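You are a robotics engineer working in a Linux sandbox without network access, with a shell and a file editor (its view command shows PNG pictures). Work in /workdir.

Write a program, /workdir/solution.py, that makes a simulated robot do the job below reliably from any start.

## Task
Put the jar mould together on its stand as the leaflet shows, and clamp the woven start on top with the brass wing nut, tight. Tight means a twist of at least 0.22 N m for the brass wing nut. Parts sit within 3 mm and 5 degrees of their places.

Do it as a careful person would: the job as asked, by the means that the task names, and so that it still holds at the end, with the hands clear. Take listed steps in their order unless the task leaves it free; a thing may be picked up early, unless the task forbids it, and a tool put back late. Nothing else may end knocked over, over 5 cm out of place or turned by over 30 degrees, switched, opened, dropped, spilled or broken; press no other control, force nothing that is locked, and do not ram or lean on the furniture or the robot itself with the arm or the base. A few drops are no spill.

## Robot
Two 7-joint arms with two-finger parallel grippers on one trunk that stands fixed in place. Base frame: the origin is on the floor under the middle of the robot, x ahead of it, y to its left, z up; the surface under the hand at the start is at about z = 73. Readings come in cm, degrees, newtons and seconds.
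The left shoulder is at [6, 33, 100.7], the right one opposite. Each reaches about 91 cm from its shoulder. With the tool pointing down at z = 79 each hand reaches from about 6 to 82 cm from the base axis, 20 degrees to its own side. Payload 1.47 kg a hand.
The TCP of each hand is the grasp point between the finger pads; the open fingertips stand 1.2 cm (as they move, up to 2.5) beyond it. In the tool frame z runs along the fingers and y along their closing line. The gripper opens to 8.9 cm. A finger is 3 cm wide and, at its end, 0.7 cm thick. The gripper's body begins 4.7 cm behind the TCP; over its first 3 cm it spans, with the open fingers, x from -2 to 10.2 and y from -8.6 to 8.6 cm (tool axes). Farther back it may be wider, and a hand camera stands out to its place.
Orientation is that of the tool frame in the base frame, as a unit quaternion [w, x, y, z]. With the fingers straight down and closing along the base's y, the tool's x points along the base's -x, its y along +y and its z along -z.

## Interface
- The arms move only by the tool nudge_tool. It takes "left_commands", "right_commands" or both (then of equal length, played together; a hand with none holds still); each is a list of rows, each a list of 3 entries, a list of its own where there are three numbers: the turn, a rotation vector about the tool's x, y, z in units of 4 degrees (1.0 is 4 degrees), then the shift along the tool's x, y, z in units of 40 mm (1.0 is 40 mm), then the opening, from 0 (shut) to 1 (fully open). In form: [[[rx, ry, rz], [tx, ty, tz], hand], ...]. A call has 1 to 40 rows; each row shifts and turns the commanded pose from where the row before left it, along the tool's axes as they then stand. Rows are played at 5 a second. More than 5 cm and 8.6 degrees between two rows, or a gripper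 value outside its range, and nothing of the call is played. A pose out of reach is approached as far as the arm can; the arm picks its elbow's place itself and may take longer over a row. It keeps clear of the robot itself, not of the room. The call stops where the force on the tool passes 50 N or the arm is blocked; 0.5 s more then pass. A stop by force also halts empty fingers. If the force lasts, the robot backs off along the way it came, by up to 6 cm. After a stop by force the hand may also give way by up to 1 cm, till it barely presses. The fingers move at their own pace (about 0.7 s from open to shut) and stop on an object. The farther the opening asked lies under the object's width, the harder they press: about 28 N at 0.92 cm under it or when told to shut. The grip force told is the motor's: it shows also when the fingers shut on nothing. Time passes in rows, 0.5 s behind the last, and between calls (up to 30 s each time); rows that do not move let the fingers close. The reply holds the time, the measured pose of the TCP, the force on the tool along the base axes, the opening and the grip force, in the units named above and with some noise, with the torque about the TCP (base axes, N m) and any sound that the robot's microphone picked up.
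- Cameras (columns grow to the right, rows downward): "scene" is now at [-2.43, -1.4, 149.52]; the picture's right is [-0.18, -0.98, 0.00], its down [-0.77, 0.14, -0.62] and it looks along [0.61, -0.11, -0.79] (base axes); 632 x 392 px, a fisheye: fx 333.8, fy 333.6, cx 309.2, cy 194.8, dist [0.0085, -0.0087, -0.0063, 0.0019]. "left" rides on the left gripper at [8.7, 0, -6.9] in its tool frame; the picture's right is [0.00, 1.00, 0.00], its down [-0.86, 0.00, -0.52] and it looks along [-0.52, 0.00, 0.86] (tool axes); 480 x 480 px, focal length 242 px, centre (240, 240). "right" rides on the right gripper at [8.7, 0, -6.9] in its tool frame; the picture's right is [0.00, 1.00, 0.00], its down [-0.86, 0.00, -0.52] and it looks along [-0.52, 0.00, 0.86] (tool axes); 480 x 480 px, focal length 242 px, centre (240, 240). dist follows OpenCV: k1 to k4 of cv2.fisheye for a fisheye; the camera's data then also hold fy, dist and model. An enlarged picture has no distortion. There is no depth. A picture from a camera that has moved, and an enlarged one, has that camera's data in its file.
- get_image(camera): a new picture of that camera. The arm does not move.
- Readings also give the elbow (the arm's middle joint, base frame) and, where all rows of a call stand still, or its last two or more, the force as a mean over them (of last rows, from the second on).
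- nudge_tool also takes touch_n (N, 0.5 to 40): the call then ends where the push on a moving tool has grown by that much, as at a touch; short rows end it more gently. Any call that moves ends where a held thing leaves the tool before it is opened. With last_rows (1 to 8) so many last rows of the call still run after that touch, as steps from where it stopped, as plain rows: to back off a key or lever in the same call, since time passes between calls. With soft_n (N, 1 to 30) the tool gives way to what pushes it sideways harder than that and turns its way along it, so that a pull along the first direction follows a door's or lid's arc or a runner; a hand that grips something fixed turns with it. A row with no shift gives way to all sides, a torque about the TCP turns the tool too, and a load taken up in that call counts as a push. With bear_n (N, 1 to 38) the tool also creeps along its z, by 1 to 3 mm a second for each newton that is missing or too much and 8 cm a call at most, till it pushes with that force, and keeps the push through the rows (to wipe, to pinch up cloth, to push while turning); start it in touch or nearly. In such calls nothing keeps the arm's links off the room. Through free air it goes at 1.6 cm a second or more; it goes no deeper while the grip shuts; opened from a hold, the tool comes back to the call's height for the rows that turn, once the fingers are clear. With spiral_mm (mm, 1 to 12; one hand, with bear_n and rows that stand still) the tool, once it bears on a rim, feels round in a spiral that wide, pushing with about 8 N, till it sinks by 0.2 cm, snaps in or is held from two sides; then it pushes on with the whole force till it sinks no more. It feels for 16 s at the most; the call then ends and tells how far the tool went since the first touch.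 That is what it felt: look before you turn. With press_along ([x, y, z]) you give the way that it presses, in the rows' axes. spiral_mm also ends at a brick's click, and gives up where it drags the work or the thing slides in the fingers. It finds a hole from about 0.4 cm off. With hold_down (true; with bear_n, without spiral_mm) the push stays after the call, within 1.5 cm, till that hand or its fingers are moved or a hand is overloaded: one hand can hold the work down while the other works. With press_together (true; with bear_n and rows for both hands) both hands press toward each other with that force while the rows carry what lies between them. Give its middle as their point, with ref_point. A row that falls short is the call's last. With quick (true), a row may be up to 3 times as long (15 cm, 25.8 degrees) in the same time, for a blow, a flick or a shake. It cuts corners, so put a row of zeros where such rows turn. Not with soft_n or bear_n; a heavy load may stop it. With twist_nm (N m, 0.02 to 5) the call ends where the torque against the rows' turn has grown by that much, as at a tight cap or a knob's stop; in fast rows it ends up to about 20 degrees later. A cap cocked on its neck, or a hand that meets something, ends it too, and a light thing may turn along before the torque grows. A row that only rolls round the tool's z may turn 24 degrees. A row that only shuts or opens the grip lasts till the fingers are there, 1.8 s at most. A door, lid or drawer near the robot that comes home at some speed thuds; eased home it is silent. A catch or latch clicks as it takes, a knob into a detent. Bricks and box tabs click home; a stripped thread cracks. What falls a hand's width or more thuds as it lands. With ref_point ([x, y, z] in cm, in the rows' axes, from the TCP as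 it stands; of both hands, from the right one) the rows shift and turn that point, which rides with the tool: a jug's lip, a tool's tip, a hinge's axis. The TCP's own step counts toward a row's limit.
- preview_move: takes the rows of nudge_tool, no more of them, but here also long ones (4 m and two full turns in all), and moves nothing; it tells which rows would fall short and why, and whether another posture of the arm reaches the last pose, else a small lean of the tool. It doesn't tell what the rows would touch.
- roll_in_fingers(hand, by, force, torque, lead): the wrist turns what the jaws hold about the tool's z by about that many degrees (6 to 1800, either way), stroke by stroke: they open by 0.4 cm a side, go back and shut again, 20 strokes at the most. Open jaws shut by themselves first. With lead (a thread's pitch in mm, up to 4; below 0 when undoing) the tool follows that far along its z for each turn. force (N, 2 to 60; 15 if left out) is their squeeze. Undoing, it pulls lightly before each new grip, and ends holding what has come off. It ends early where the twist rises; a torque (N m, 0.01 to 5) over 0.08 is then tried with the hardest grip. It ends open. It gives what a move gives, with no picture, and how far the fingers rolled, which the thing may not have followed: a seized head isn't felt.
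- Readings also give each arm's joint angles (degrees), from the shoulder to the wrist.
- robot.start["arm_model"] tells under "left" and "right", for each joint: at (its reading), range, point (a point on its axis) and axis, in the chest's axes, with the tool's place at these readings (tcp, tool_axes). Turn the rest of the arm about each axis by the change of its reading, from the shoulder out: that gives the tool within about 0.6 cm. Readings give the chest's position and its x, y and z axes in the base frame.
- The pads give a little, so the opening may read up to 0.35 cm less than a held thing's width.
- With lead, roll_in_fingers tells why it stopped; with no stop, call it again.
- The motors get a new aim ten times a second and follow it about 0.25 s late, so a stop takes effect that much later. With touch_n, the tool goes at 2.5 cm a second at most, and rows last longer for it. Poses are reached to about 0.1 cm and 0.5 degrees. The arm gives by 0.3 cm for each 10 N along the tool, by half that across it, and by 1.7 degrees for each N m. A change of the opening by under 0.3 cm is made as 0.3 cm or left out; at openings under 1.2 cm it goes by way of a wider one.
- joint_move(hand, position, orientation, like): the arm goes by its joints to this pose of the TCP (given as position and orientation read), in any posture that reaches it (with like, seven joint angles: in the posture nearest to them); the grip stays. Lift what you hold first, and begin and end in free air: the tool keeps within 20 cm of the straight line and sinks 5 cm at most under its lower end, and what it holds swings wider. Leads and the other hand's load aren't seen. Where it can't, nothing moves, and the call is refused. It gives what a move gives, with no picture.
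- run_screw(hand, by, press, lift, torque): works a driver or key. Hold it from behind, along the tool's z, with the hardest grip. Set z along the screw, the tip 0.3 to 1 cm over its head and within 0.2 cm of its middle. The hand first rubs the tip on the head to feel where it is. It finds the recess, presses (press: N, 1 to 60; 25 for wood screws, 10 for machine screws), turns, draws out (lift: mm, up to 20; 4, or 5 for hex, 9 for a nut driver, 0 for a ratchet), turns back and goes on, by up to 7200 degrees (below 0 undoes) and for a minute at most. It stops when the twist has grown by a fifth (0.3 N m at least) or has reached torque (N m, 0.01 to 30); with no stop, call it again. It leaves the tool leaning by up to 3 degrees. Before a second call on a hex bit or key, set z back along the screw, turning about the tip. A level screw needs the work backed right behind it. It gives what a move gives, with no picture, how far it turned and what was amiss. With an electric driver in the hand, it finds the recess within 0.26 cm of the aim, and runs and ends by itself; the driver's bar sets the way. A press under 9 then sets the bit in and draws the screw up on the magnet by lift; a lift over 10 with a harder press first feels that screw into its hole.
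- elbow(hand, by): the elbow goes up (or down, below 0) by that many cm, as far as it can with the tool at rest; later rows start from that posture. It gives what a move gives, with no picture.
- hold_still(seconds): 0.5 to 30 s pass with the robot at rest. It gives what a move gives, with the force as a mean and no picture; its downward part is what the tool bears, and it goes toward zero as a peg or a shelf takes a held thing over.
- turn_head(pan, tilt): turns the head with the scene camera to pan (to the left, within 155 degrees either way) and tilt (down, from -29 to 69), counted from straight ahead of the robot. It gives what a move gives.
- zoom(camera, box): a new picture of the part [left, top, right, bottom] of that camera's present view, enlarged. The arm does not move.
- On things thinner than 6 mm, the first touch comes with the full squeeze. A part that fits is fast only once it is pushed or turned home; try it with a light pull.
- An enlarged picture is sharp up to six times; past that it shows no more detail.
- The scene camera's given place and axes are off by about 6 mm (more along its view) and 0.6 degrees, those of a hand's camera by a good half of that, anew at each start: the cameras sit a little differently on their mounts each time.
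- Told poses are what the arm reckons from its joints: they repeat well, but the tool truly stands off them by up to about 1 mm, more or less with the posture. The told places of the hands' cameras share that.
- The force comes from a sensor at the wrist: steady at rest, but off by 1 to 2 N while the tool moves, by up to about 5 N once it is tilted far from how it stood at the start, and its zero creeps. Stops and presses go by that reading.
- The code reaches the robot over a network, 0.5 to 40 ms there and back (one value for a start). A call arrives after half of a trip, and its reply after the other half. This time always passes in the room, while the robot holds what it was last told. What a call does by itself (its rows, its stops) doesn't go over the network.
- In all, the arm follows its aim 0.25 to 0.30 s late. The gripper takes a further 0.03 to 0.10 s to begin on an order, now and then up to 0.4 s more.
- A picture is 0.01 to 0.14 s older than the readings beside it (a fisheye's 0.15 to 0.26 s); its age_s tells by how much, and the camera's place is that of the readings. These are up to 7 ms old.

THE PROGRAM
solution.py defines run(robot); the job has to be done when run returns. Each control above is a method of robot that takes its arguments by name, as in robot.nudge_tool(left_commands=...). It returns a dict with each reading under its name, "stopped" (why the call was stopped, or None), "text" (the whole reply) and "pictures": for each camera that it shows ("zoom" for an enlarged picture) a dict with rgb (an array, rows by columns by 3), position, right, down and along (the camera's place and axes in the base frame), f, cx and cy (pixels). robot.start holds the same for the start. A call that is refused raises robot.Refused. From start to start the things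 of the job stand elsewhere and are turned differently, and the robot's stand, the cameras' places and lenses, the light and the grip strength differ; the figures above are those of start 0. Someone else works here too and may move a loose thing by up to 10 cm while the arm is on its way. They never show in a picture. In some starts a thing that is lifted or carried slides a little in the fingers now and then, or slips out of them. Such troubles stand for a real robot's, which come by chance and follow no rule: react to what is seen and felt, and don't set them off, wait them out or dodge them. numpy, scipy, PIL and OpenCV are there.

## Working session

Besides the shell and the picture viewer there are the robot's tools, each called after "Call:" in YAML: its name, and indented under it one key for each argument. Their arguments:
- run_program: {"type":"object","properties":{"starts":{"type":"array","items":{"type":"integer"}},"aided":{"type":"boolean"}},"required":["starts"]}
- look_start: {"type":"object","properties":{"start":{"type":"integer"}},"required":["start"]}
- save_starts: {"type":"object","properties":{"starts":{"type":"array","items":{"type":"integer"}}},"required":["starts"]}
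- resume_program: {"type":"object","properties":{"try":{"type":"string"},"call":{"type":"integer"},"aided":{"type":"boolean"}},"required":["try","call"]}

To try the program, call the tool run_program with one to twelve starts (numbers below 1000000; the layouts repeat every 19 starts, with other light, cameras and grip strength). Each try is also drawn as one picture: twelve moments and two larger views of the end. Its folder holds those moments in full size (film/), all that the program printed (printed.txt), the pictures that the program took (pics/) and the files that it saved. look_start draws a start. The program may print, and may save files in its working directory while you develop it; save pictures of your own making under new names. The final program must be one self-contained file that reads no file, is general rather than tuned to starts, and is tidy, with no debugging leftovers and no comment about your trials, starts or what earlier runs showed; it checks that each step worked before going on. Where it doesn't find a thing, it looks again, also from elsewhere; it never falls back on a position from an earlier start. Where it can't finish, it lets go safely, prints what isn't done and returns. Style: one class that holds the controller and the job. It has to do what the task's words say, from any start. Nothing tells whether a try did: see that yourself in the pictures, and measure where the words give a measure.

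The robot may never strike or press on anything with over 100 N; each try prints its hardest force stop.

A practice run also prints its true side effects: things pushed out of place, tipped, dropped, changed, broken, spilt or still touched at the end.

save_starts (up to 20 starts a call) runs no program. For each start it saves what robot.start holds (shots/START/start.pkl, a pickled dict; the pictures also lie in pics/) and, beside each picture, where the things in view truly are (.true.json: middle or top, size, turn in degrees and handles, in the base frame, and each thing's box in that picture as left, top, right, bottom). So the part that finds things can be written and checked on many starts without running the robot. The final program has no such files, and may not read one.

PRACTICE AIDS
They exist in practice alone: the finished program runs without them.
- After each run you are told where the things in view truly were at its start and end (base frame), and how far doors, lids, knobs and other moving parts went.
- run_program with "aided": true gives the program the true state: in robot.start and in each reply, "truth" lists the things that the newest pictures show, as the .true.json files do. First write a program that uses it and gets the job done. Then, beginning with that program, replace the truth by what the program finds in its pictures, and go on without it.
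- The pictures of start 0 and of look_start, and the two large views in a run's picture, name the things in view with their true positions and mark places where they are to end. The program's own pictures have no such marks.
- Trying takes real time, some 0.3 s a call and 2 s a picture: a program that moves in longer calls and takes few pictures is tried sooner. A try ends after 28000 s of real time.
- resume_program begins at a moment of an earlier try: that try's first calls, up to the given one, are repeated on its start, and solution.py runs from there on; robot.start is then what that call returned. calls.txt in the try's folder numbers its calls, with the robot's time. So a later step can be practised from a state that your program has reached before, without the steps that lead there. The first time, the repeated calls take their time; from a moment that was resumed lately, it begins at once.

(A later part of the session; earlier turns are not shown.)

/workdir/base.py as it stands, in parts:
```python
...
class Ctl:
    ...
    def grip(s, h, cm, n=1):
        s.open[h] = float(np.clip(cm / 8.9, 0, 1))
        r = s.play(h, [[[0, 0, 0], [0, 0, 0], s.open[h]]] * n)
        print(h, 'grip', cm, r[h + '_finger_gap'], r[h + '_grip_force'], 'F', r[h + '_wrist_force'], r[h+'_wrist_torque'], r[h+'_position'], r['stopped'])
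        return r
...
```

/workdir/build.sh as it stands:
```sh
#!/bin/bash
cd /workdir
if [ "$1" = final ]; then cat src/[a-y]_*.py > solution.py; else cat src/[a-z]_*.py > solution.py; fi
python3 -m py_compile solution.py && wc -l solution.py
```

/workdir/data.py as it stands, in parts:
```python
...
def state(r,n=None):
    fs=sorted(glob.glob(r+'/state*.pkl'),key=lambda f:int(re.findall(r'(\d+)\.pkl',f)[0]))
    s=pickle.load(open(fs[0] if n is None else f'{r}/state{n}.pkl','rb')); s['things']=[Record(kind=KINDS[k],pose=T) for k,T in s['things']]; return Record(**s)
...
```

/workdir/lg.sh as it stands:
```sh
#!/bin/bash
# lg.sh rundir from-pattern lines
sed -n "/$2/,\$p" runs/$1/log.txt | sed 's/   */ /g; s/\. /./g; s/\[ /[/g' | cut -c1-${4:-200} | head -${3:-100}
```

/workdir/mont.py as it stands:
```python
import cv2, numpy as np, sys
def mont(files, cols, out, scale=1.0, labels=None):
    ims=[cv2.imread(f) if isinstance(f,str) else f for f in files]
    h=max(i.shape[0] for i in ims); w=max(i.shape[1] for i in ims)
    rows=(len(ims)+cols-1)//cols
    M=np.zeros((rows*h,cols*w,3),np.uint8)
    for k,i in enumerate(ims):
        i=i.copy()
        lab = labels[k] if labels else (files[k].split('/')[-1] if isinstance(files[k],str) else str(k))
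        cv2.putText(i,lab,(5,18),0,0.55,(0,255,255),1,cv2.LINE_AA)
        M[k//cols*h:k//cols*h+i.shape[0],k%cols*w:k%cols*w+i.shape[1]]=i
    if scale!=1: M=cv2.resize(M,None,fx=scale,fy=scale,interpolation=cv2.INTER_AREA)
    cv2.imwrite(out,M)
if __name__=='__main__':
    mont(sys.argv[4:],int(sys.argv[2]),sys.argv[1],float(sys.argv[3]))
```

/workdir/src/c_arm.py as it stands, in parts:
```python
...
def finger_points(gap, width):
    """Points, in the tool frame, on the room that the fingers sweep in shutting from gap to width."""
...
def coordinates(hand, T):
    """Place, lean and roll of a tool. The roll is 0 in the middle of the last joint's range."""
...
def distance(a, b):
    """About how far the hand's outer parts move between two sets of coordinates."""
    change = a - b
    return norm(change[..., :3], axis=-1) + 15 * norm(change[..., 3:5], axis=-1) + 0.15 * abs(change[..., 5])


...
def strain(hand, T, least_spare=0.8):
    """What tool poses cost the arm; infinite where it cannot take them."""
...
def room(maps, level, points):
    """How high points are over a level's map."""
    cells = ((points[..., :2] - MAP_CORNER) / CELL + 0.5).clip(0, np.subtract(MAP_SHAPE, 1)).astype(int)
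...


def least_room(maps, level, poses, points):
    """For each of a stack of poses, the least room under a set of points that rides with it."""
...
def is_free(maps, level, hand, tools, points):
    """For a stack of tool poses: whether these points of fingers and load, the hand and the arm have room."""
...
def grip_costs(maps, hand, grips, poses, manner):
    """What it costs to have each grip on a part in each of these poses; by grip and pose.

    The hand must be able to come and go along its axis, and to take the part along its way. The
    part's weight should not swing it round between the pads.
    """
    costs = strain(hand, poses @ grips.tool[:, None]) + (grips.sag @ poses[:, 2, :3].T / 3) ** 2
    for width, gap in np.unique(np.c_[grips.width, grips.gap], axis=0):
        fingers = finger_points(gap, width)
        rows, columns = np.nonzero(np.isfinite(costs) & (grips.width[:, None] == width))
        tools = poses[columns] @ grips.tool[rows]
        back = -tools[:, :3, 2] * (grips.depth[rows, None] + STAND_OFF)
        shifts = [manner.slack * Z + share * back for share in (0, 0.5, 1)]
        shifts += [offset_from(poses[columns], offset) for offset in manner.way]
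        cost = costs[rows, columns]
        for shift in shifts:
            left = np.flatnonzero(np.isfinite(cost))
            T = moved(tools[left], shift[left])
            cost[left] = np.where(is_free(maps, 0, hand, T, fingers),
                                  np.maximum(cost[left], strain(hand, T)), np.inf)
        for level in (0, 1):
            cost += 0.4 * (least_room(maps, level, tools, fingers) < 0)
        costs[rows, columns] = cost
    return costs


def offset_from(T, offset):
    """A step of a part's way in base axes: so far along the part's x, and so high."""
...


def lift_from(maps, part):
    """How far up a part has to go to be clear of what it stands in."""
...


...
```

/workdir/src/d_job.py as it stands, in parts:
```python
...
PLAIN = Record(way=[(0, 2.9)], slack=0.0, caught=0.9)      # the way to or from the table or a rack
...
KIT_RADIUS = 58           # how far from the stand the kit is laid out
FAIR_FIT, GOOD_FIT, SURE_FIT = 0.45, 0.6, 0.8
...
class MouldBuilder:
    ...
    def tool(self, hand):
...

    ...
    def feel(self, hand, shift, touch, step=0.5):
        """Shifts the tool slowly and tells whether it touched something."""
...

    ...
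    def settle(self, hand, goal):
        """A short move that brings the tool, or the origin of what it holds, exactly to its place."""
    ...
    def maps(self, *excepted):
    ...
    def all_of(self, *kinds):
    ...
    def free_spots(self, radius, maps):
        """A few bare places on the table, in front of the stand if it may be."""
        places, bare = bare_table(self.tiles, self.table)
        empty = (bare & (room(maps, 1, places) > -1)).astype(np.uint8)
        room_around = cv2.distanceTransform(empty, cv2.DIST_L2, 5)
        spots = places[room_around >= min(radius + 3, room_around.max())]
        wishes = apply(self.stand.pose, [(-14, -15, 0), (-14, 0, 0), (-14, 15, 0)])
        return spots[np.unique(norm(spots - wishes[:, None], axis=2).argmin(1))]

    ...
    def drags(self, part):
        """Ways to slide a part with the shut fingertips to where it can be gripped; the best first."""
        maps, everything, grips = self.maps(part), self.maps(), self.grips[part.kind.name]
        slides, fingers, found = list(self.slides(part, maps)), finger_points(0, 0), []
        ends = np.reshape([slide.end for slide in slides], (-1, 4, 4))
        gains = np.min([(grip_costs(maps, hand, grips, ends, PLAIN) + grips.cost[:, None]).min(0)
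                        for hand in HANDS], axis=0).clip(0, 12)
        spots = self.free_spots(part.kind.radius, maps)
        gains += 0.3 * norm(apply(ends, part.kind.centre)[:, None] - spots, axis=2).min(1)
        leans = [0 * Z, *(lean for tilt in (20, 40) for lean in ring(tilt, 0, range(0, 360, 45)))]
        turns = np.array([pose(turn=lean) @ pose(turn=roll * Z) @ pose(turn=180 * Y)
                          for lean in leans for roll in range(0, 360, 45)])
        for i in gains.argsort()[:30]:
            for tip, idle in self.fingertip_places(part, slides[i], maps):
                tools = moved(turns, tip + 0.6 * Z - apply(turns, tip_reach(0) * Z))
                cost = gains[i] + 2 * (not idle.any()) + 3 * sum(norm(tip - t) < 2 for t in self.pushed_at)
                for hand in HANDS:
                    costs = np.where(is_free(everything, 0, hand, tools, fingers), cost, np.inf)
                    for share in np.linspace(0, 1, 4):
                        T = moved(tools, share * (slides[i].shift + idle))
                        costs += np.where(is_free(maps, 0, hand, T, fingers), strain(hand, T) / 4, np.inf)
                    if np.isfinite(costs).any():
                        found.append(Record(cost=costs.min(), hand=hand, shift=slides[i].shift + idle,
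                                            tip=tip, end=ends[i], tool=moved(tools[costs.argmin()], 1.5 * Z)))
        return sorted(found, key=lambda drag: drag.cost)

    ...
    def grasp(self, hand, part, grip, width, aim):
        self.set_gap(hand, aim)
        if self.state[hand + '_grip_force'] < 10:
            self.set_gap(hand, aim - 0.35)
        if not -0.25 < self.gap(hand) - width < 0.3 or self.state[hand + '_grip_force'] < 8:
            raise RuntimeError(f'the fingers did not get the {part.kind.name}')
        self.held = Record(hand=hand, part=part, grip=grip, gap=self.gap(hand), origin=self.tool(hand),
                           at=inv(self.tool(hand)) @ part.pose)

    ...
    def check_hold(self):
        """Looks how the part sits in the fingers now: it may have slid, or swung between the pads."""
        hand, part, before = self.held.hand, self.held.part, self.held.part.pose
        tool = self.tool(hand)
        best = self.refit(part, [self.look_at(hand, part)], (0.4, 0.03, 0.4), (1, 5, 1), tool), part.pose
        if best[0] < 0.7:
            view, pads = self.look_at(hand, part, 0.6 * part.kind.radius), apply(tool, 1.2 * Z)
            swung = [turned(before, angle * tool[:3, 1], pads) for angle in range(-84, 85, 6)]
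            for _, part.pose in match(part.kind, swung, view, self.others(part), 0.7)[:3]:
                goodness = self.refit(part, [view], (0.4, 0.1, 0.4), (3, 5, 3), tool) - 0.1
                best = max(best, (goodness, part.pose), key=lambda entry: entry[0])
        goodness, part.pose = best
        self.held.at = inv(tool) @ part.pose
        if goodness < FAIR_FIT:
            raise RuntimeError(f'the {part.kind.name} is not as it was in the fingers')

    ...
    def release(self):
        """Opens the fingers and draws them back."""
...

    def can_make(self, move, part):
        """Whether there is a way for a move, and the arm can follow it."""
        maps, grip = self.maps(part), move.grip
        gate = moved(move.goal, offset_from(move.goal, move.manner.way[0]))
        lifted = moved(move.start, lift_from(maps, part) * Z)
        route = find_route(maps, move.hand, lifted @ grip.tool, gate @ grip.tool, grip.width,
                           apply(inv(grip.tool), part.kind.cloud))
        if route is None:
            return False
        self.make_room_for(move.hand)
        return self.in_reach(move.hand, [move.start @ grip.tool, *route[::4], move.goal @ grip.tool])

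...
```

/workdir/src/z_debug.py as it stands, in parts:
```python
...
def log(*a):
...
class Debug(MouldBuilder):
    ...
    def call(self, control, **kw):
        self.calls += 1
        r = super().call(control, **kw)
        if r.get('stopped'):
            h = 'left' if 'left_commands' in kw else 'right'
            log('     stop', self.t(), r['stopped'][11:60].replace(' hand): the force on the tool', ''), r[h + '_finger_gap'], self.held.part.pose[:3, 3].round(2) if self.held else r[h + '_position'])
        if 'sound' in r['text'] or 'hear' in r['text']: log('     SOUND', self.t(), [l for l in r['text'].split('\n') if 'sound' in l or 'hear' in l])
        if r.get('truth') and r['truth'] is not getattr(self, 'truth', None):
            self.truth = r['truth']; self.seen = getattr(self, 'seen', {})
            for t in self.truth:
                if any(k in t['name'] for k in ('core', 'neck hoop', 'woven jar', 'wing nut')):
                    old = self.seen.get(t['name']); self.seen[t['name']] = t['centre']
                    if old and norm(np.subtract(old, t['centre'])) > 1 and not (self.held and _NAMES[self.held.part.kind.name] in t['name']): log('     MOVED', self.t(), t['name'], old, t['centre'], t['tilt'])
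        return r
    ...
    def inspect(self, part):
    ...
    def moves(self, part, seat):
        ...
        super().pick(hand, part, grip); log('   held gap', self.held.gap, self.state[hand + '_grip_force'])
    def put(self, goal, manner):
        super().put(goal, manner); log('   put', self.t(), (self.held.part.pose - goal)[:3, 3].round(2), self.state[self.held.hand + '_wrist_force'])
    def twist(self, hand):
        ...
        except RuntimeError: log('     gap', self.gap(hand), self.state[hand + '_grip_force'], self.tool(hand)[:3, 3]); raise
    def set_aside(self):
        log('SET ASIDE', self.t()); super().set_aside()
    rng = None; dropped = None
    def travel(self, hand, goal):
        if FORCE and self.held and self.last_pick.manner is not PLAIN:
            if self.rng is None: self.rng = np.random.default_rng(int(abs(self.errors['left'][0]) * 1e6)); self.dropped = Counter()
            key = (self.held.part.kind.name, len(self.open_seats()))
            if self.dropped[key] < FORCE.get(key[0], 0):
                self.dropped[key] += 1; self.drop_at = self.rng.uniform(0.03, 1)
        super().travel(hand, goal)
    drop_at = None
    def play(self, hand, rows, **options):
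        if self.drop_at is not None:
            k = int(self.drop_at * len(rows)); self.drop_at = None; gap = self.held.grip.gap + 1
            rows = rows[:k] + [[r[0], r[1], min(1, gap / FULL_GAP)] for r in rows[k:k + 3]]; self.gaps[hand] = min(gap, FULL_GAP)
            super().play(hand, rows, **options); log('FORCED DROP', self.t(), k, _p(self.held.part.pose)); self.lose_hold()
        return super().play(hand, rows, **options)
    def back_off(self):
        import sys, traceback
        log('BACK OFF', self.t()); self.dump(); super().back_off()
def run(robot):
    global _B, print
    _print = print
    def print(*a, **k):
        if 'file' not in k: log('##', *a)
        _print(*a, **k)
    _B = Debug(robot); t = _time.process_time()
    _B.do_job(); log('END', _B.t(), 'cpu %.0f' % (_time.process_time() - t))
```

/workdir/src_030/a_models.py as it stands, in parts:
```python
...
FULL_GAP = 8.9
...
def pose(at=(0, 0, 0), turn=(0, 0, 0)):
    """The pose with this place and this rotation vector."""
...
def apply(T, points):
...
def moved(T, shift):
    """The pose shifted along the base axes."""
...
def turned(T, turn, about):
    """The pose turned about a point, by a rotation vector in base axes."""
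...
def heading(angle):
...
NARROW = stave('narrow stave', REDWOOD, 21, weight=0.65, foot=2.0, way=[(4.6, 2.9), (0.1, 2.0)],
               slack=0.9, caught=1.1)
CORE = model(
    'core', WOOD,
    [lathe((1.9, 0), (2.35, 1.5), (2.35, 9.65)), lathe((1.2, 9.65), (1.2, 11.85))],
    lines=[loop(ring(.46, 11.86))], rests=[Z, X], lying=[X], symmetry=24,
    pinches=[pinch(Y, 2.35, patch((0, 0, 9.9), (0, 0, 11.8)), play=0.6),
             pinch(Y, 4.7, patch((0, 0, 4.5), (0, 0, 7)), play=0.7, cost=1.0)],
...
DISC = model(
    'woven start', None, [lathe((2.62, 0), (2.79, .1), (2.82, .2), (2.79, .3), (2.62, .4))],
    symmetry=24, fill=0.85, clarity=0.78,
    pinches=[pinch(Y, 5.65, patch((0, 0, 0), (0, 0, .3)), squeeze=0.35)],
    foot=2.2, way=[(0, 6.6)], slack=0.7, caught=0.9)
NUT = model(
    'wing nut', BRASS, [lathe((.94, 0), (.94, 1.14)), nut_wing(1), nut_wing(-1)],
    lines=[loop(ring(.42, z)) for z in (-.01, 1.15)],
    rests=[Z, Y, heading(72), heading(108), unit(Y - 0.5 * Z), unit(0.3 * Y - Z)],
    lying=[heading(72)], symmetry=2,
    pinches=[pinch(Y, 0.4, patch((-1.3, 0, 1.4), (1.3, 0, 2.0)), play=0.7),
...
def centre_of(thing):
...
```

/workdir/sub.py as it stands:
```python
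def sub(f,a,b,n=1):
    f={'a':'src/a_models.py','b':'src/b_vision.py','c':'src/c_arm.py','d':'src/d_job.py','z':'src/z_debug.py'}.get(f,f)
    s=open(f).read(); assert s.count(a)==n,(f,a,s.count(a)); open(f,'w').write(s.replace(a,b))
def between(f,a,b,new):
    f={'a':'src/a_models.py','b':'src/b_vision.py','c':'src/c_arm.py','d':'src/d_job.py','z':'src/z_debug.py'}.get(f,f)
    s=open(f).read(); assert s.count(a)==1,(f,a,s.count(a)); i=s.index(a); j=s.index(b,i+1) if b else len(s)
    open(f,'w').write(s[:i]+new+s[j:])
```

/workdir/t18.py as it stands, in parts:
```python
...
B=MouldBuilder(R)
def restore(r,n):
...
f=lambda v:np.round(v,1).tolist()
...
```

```bash
cd /workdir && ./lg.sh 032_start16 "^calibrated" 48 190 | grep -v "held gap" | sed 's/ TRUE / T/; s/ stave//; s/ [0-9]*s\]/]/'; ls runs/032_start16/d0[012]*; python3 mont.py v/a.png 3 0.8 runs/032_start16/d02[2-7]_*.jpg
```

```text
calibrated [49] {'scene': [0.3, -0.45, -0.68, -0.34, -0.45, 0.44], 'left': [0.04, -0.12, -0.21, 0.04, 0.14, 0.23], 'right': [0.31, -0.2, -0.68, -0.11, 0.12, 0.29]} table 73.02 nudges [0.
 stan [64.1, -11.98, 76.47] | narr [69.07, -28.97, 75.03] | narr [69.05, -38.47, 75.03] | narr [69.03, -47.93, 75.02] | rack [69.33, -38.48, 75.02] | wide [69.16, 23.91, 75.03] | wide [69.14
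 inspect [56] wing nut True d001 [0.87, 0.88] 0.93/0s from [50.-41.75.] to (50.09,-41.35,74.75) z(0.95,0.32,0) x(-0.32,0.95,0.01) T[51.3, -41.0, 74.7] yaw 109.0 tilt 90
PICK [59] wide left group 100 depth 1.93 cost 2.0 (69.11,4.94,75.03) yaw180 -> seat (64.09,-15.78,76.47) yaw-90
 refit [62] d002 q 0.94 d [-0.08 0.08 -0.04] [0.3 0.-0.2] at [69.02 5.05 74.98] T[68.4, 5.0, 80.3] yaw -180.0 tilt 0
 refit [68] d003 q 0.92 d [0.08 0.04 -0.16] [-0.4 -0.2 0.4] at [69.09 5.08 77.2 ] T[68.5, 5.0, 82.6] yaw 180.0 tilt 0
 refit [70] d004 q 0.98 d [0.08 -0.13 0.04] [0.3 0.3 -0.5] at [64.23 -15.94 79.5 ] T[64.1, -16.4, 84.9] yaw -90.0 tilt 0
 offset [0.06 -0.07 0.02] d005
 stop [73] row 11 (left changed 1.36 [64.21 -15.84 76.29]
 put [73] [0.12 -0.05 -0.18] [0.2, 0.5, 0.6]
 refit [76] d006 q 0.97 d [0.09 -0.05 -0.1 ] [-0.1 -0.0.6] at [64.18 -15.84 76.37] T[64.0, -16.3, 81.7] yaw -89.0 tilt 0
PICK [77] wide left group -99 depth 1.89 cost 2.3 (69.14,14.43,75.03) yaw-180 -> seat (67.39,-10.09,76.47) yaw30
 refit [79] d007 q 0.82 d [0.04 -0.03 -0.01] [0.0.-0.4] at [69.18 14.4 75.01] T[68.4, 14.5, 80.3] yaw -180.0 tilt 0
 refit [84] d008 q 0.90 d [0.09 0.09 -0.12] [0.3 0.5 0.2] at [69.19 14.52 77.42] T[68.5, 14.6, 82.8] yaw -180.0 tilt 1
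 refit [86] d009 q 0.92 d [0.17 -0.04 0.05] [-0.1 0.4 0.6] at [67.52 -10.16 79.43] T[67.9, -9.8, 84.8] yaw 30.0 tilt 0
 offset [-0.-0.02 0.01] d010
 put [90] [0.05 -0.04 -0.14] [-0.6, 0.6, 2.6]
 refit [93] d011 q 0.97 d [0.03 0.03 -0.14] [0.2 -0.1 -0.9] at [67.43 -10.03 76.33] T[67.8, -9.8, 81.7] yaw 29.0 tilt 0
PICK [94] wide left group 1050 depth 1.57 cost 1.6 (69.16,23.91,75.03) yaw-180 -> seat (60.81,-10.08,76.47) yaw150
 refit [97] d012 q 0.81 d [-0.1 0.01 -0.02] [0.1 0.8 -0.7] at [68.98 23.92 75.] T[68.4, 24.0, 80.3] yaw -180.0 tilt 0
 refit [104] d013 q 0.76 d [-0.1 -0.07 -0.29] [0.4 -0.6 -0.7] at [68.94 23.99 77.18] T[68.5, 24.0, 82.8] yaw 180.0 tilt 0
 refit [106] d014 q 0.89 d [0.04 0.03 0.01] [0.1 -0.1 0.8] at [60.86 -10.09 79.52] T[60.4, -9.8, 85.1] yaw 151.0 tilt 0
 offset [-0.-0.04 -0.04] d015
 stop [109] row 11 (left changed 4.73 [60.75 -10.15 77.16]
 put [109] [-0.06 -0.07 0.69] [0.0, 0.6, -1.0]
 refit [112] d016 q 0.88 d [-0.12 0.02 -0.18] [-0.-0.1 0.4] at [60.7 -10.06 76.29] T[60.2, -9.8, 81.7] yaw 151.0 tilt 0
PICK [115] narrow right group -49 depth 1.40 cost 1.8 (69.07,-28.97,75.03) yaw-180 -> seat (64.1,-8.18,76.47) yaw90
 refit [118] d017 q 0.97 d [-0.03 -0.12 -0.01] [-0.3 0.-0.4] at [69.03 -29.12 75.02] T[68.5, -29.0, 80.3] yaw -180.0 tilt 0
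 refit [123] d018 q 0.97 d [-0.07 0.06 -0.02] [-0.-0.1 -0.3] at [68.99 -29.08 77.56] T[68.4, -29.0, 82.8] yaw 179.0 tilt 0
 refit [125] d019 q 0.98 d [-0.11 -0.03 -0.01] [-0.2 0.1 -0.5] at [63.77 -3.78 79.29] T[63.9, -3.2, 84.5] yaw 90.0 tilt 1
 offset [-0.16 0.04 0.01] d020
 put [132] [-0.13 0.11 0.96] [-0.3, -0.3, 1.3]
 refit [135] d021 q 0.96 d [-0.15 -0.02 -0.08] [0.1 0.2 0.2] at [63.93 -8.2 76.38] T[64.0, -7.6, 81.7] yaw 90.0 tilt 0
PICK [136] narrow right group 0 depth 1.57 cost 0.5 (69.05,-38.47,75.03) yaw179 -> seat (67.39,-13.89,76.47) yaw-30
 refit [138] d022 q 0.98 d [-0.06 -0.05 -0.01] [0.3 0.1 0.4] at [68.97 -38.5 75.02] T[68.5, -38.5, 80.3] yaw -180.0 tilt 0
 refit [145] d023 q 0.96 d [0.01 0.04 -0.01] [0.1 -0.3 -0.3] at [68.99 -38.47 77.59] T[68.4, -38.5, 82.8] yaw 180.0 tilt 1
 refit [147] d024 q 0.95 d [-0.1 0.06 0.] [0.4 0.1 0.6] at [71.31 -16.09 79.24] T[71.8, -16.3, 84.5] yaw -30.0 tilt 1
 offset [-0.01 -0.05 -0.01] d025
 stop [152] row 4 (right changed 1.36 [67.45 -13.96 78.09]
 refit [154] d026 q 0.95 d [0.-0.09 -0.15] [1.-0.8 -0.2] at [67.53 -13.95 78.33] T[67.9, -14.2, 83.7] yaw -30.0 tilt 0
 stop [158] row 4 (right changed 1.36 [67.45 -14.21 77.97]
 refit [160] d027 q 0.96 d [0.01 -0.01 -0.02] [-0.2 -0.3 0.2] at [67.45 -14.26 78.41] T[67.9, -14.3, 83.8] yaw -30.0 tilt 1
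 stop [164] row 4 (right changed 1.36 [67.59 -13.81 78.04]
runs/032_start16/d001_insp.jpg
runs/032_start16/d002_wide.jpg
runs/032_start16/d003_wide.jpg
runs/032_start16/d004_wide.jpg
runs/032_start16/d005_stand.jpg
runs/032_start16/d006_wide.jpg
runs/032_start16/d007_wide.jpg
runs/032_start16/d008_wide.jpg
runs/032_start16/d009_wide.jpg
runs/032_start16/d010_stand.jpg
runs/032_start16/d011_wide.jpg
runs/032_start16/d012_wide.jpg
runs/032_start16/d013_wide.jpg
runs/032_start16/d014_wide.jpg
runs/032_start16/d015_stand.jpg
runs/032_start16/d016_wide.jpg
runs/032_start16/d017_narr.jpg
runs/032_start16/d018_narr.jpg
runs/032_start16/d019_narr.jpg
runs/032_start16/d020_stand.jpg
runs/032_start16/d021_narr.jpg
runs/032_start16/d022_narr.jpg
runs/032_start16/d023_narr.jpg
runs/032_start16/d024_narr.jpg
runs/032_start16/d025_stand.jpg
runs/032_start16/d026_narr.jpg
runs/032_start16/d027_narr.jpg
runs/032_start16/d028_narr.jpg
runs/032_start16/d029_narr.jpg
```

View /workdir/v/a.png

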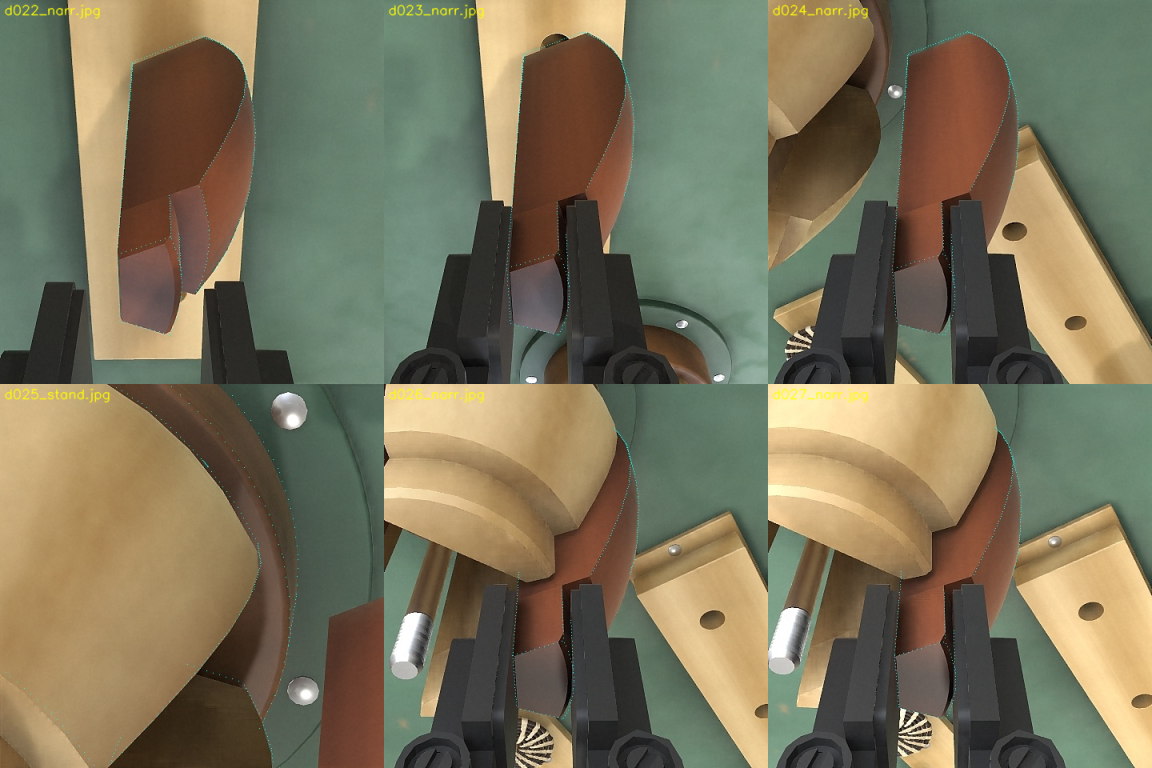

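```bash
cd /workdir && export OMP_NUM_THREADS=1 OPENBLAS_NUM_THREADS=1; cat > t19.py <<'E'
from t18 import *
restore('runs/032_start16',200)
for t in B.things: print(t.kind.name, f(t.pose[:3,3]), f(t.pose[:3,0]))
p=min(B.all_of(NARROW),key=lambda p:norm(p.pose[:2,3]-(67.4,-13.9))); p.pose=pose((69.05,-38.47,75.03),179*Z)
ms=B.moves(p,B.seats[4])
for m in ms[:4]: print(m.cost,m.hand,m.grip.group,m.grip.tool[:3,3].round(2),m.grip.depth)
m=ms[0]; maps=B.maps(p); T=m.goal@m.grip.tool; pts=apply(T,finger_points(m.grip.gap,m.grip.width))
for l in range(3): print(l,room(maps,l,pts).min(),least_room(maps,l,T[None],finger_points(m.grip.gap,m.grip.width)))
E
python3 t19.py
```

```text
stand [64.1, -12.0, 76.5] [1.0, -0.0, 0.0]
narrow stave [64.1, -8.2, 76.5] [0.0, 1.0, -0.0]
narrow stave [67.4, -13.8, 78.4] [0.9, -0.5, 0.0]
narrow stave [69.0, -47.9, 75.0] [-1.0, -0.0, 0.0]
rack [69.3, -38.5, 75.0] [1.0, -0.0, 0.0]
wide stave [60.8, -10.1, 76.5] [-0.9, 0.5, -0.0]
wide stave [67.4, -10.1, 76.5] [0.9, 0.5, -0.0]
wide stave [64.1, -15.8, 76.5] [-0.0, -1.0, 0.0]
rack [69.4, 14.5, 75.0] [1.0, -0.0, 0.0]
leaflet [91.1, -4.3, 73.0] [1.0, 0.3, -0.0]
core [55.2, 0.4, 73.0] [1.0, -0.1, 0.0]
hoop [49.1, 20.4, 73.0] [1.0, 0.0, -0.0]
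woven start [53.1, -31.9, 75.2] [1.0, 0.0, 0.0]
board [53.1, -36.0, 73.0] [1.0, -0.0, -0.0]
peg [53.1, -31.9, 75.2] [1.0, 0.0, 0.0]
wing nut [50.1, -41.4, 74.8] [-0.3, 0.9, 0.0]
0.5313686136257687 right 0 [-0.68 -0.   12.68] 1.5700000000000014
1.330512192057646 right 1 [-0.68 -0.   12.68] 1.5700000000000014
1.538142606498687 right 50 [-0.68  0.19 13.  ] 1.525434404097461
2.1039041426090934 right 100 [-0.68 -0.18 13.  ] 1.7084961229622406
0 0.24003539626157533 [0.24003601]
1 -2.5198736408405438 [-2.5198746]
2 -4.419786972621438 [-4.4197845]
```

```bash
cd /workdir && cat > /tmp/ed.py <<'E'
from sub import *
# swing search only when the expected pose is clearly not borne out
sub('d',"        if best[0] < 0.7:","        if best[0] < GOOD_FIT:")
sub('d',"(3, 5, 3), tool) - 0.1","(3, 5, 3), tool) - 0.2")
# margin for the fingers when planning
sub('c',"        fingers = finger_points(gap, width)\n","        fingers = finger_points(gap, width) * (1.1, 1, 1)\n")
sub('d',"cost = gains[i] + 2 * (not idle.any())","cost = gains[i] + 5 * (not idle.any())")
sub('d',"        empty = (bare & (room(maps, 1, places) > -1)).astype(np.uint8)\n",
"        near = norm(places - centre_of(self.stand), axis=-1) < KIT_RADIUS - 8\n        empty = (bare & near & (room(maps, 1, places) > -1)).astype(np.uint8)\n")
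sub('d',"origin=self.tool(hand),","origin=part.pose,")
between('d',"    def set_aside(self):","    def can_make(",
'''    def set_aside(self):
        """Puts what is held back where it came from or, failing that, down on the open table."""
        hand, part = self.held.hand, self.held.part
        self.feel(hand, lift_from(self.maps(part), part) * Z, 12)
        try:
            self.put(self.held.origin, PLAIN)
        except RuntimeError:
            if not self.held:
                return
            self.put_anywhere()
        self.release()
        self.inspect(part)

    def put_anywhere(self):
        """Lowers what is held until it touches, over a bare place if the hand can get to one."""
        hand, part, maps = self.held.hand, self.held.part, self.maps(self.held.part)
        spots = self.free_spots(part.kind.radius, maps) + (part.kind.radius + 2) * Z
        tools = np.array([moved(turned(self.tool(hand), angle * Z, centre_of(part)), spot - centre_of(part))
                          for spot in spots for angle in range(0, 360, 30)])
        costs = strain(hand, tools) + distance(coordinates(hand, tools),
                                               coordinates(hand, self.tool(hand))) / 20
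        costs[~is_free(maps, 1, hand, tools, finger_points(FULL_GAP, 0))] = np.inf
        for tool in tools[costs.argsort()[:5]]:
            try:
                self.travel(hand, tool)
                break
            except RuntimeError:
                if not self.held:
                    raise
        self.feel(hand, (self.table - self.tool(hand)[2, 3]) * Z, 3)

''')
sub('z',"        if 'sound' in r['text']","""        for l in r['text'].split('\\n'):
            if 'out of reach' in l: h = l.split()[0]; log('     SHORT', self.t(), h, l[l.index('('):][:90], r[h + '_position'], r[h + '_joint angles'], r[h + '_elbow'])
        if 'sound' in r['text']""")
E
python3 /tmp/ed.py && cp src/z_debug.py /tmp/z_keep.py && python3 - <<'E'
import sys; sys.path.insert(0,'/workdir')
from sub import *
sub('z',"    def put(self, goal, manner):\n","""    def rest_force(self, hand):
        self.play(hand, [[[0, 0, 0], [0, 0, 0], self.gaps[hand] / FULL_GAP]] * 4); return np.array(self.state[hand + '_wrist_force'])
    def probe(self, goal, manner):
        hand, part, held = self.held.hand, self.held.part, self.held
        st = moved(goal, (2.5 if manner is not CORE else 14.9) * Z); self.travel(hand, moved(goal, offset_from(goal, manner.way[0])) @ inv(held.at)); self.check_hold()
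        true = self.stand.pose[:2, 3].round()
        for r, a in ((0, 0), (.1, 0), (.2, 90), (.2, 270), (.3, 180), (.3, 0), (.45, 45), (.15, 180)):
            T = st.copy(); T[:2, 3] = true + r * heading(a)[:2]
            self.settle(hand, T @ inv(held.at)); z = self.rest_force(hand)
            self.feel(hand, (-3 if manner is not CORE else -4) * Z, 3.5, 0.3); F = self.rest_force(hand) - z
            log('PROBE', part.kind.name, r, a, (part.pose[:3, 3] - (*true, goal[2, 3])).round(2), 'F', F.round(1))
            self.feel(hand, (st - part.pose)[2, 3] * Z, 12)
        for r, a in ((.2, 90), (.35, 200), (.45, 300)) if manner is not CORE else ():
            T = st.copy(); T[:2, 3] = true + r * heading(a)[:2]
            self.settle(hand, T @ inv(held.at)); self.feel(hand, -3 * Z, 2.5, 0.3); t = self.state['time']
            self.call('nudge_tool', **{hand + '_commands': [[[0, 0, 0], [0, 0, 0], self.gaps[hand] / FULL_GAP]] * 3}, bear_n=4, spiral_mm=5, press_along=(-self.tool(hand)[2, :3]).tolist())
            log('SPIRAL', part.kind.name, r, a, (part.pose[:3, 3] - (*true, goal[2, 3])).round(2), round(self.state['time'] - t), self.state['stopped'], [l for l in self.state['text'].split('\\n') if ':' not in l[:22] or 'spiral' in l])
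            self.feel(hand, (st - part.pose)[2, 3] * Z, 12); self.check_hold()
    def put(self, goal, manner):
        if manner in (DISC, NUT, CORE): self.probe(goal, manner)
""")
E
./build.sh; cp /tmp/z_keep.py src/z_debug.py; export OMP_NUM_THREADS=1 OPENBLAS_NUM_THREADS=1; python3 t6.py 0 1 7 13 16
```

```text
2005 solution.py
0 12 4 wid:l0=0.7 wid:l1=0.5 wid:l0=0.5 nar:r-49=1.8 nar:r-50=1.8 nar:r-50=1.8 cor:r0=0.9 hoo:l0=0.8 wov:r0=0.8 win:r0=0.2
1 11 4 wid:l100=2.7 wid:l0*=6.0 wid:l-99=2.0 wid:l1050=1.6 nar:r-49=2.1 nar:r100=2.5 nar:r50=2.1 cor:r100=1.9 hoo:r0=1.0 wov:r50=1.0 win:r0=0.8
7 22 4 wid:r-50=1.0 wid:r-100=2.2 wid:l1100=2.3 nar:r-49=1.8 nar:r50=1.8 nar:r50=1.8 cor:r100=2.5 hoo:r50=1.1 wov:r0=0.8 win:r775*=9.2 win:r0=0.6
13 10 4 wid:r-50=1.6 wid:r-150=3.4 wid:l1050=1.8 nar:r-49=1.8 nar:r50=1.8 nar:r50=1.8 cor:r0=0.9 hoo:r100=1.9 wov:r0=0.8 win:r0=0.2
16 23 5 wid:l100=2.0 wid:l-99=2.3 wid:l1050=1.6 nar:r-49=1.8 nar:r50=1.8 nar:r-50=1.8 cor:r0=0.9 hoo:r0=0.8 wov:r0=0.8 win:r1290*=9.5 win:r0=0.6
```

```bash
cd /workdir && ls && wc -l src/*.py solution.py && ls runs | tail -20 && grep -n "PROBE" solution.py | head
```

```text
Q1.pkl
Q2.pkl
Q3.pkl
Q4.pkl
__pycache__
base.py
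build.sh
cal0.npy
cal0.py
data.py
e1.py
e10.py
e11.py
e12.py
e13.py
e14.py
e15.py
e16.py
e17.py
e18.py
e19.py
e2.py
e20.py
e3.py
e4.py
e5.py
e6.py
e7.py
e8.py
e9.py
geo.py
lg.sh
lg2.sh
lib.py
mk.sh
mont.py
off.py
pics
rect.py
runs
sf1.py
sf2.py
sf3.py
sf4.py
sf5.py
sf6.py
shapefit.py
shots
solution.py
src
src_029
src_030
start0
sub.py
t1.py
t10.py
t11.py
t12.py
t13.py
t14.py
t15.py
t16.py
t17.py
t18.py
t19.py
t2.py
t3.py
t4.py
t5.py
t6.py
t7.py
t8.py
t9.py
v
   281 src/a_models.py
   366 src/b_vision.py
   308 src/c_arm.py
   909 src/d_job.py
   122 src/z_debug.py
  2005 solution.py
  3991 total
027_start9
028_start12
028_start9
029_start15
029_start2
029_start4
030_start13
030_start15
030_start6
031_start15
032_start1
032_start10
032_start11
032_start14
032_start16
032_start17
032_start3
032_start5
032_start7
032_start8
1957:            log('PROBE', part.kind.name, r, a, (part.pose[:3, 3] - (*true, goal[2, 3])).round(2), 'F', F.round(1))
```

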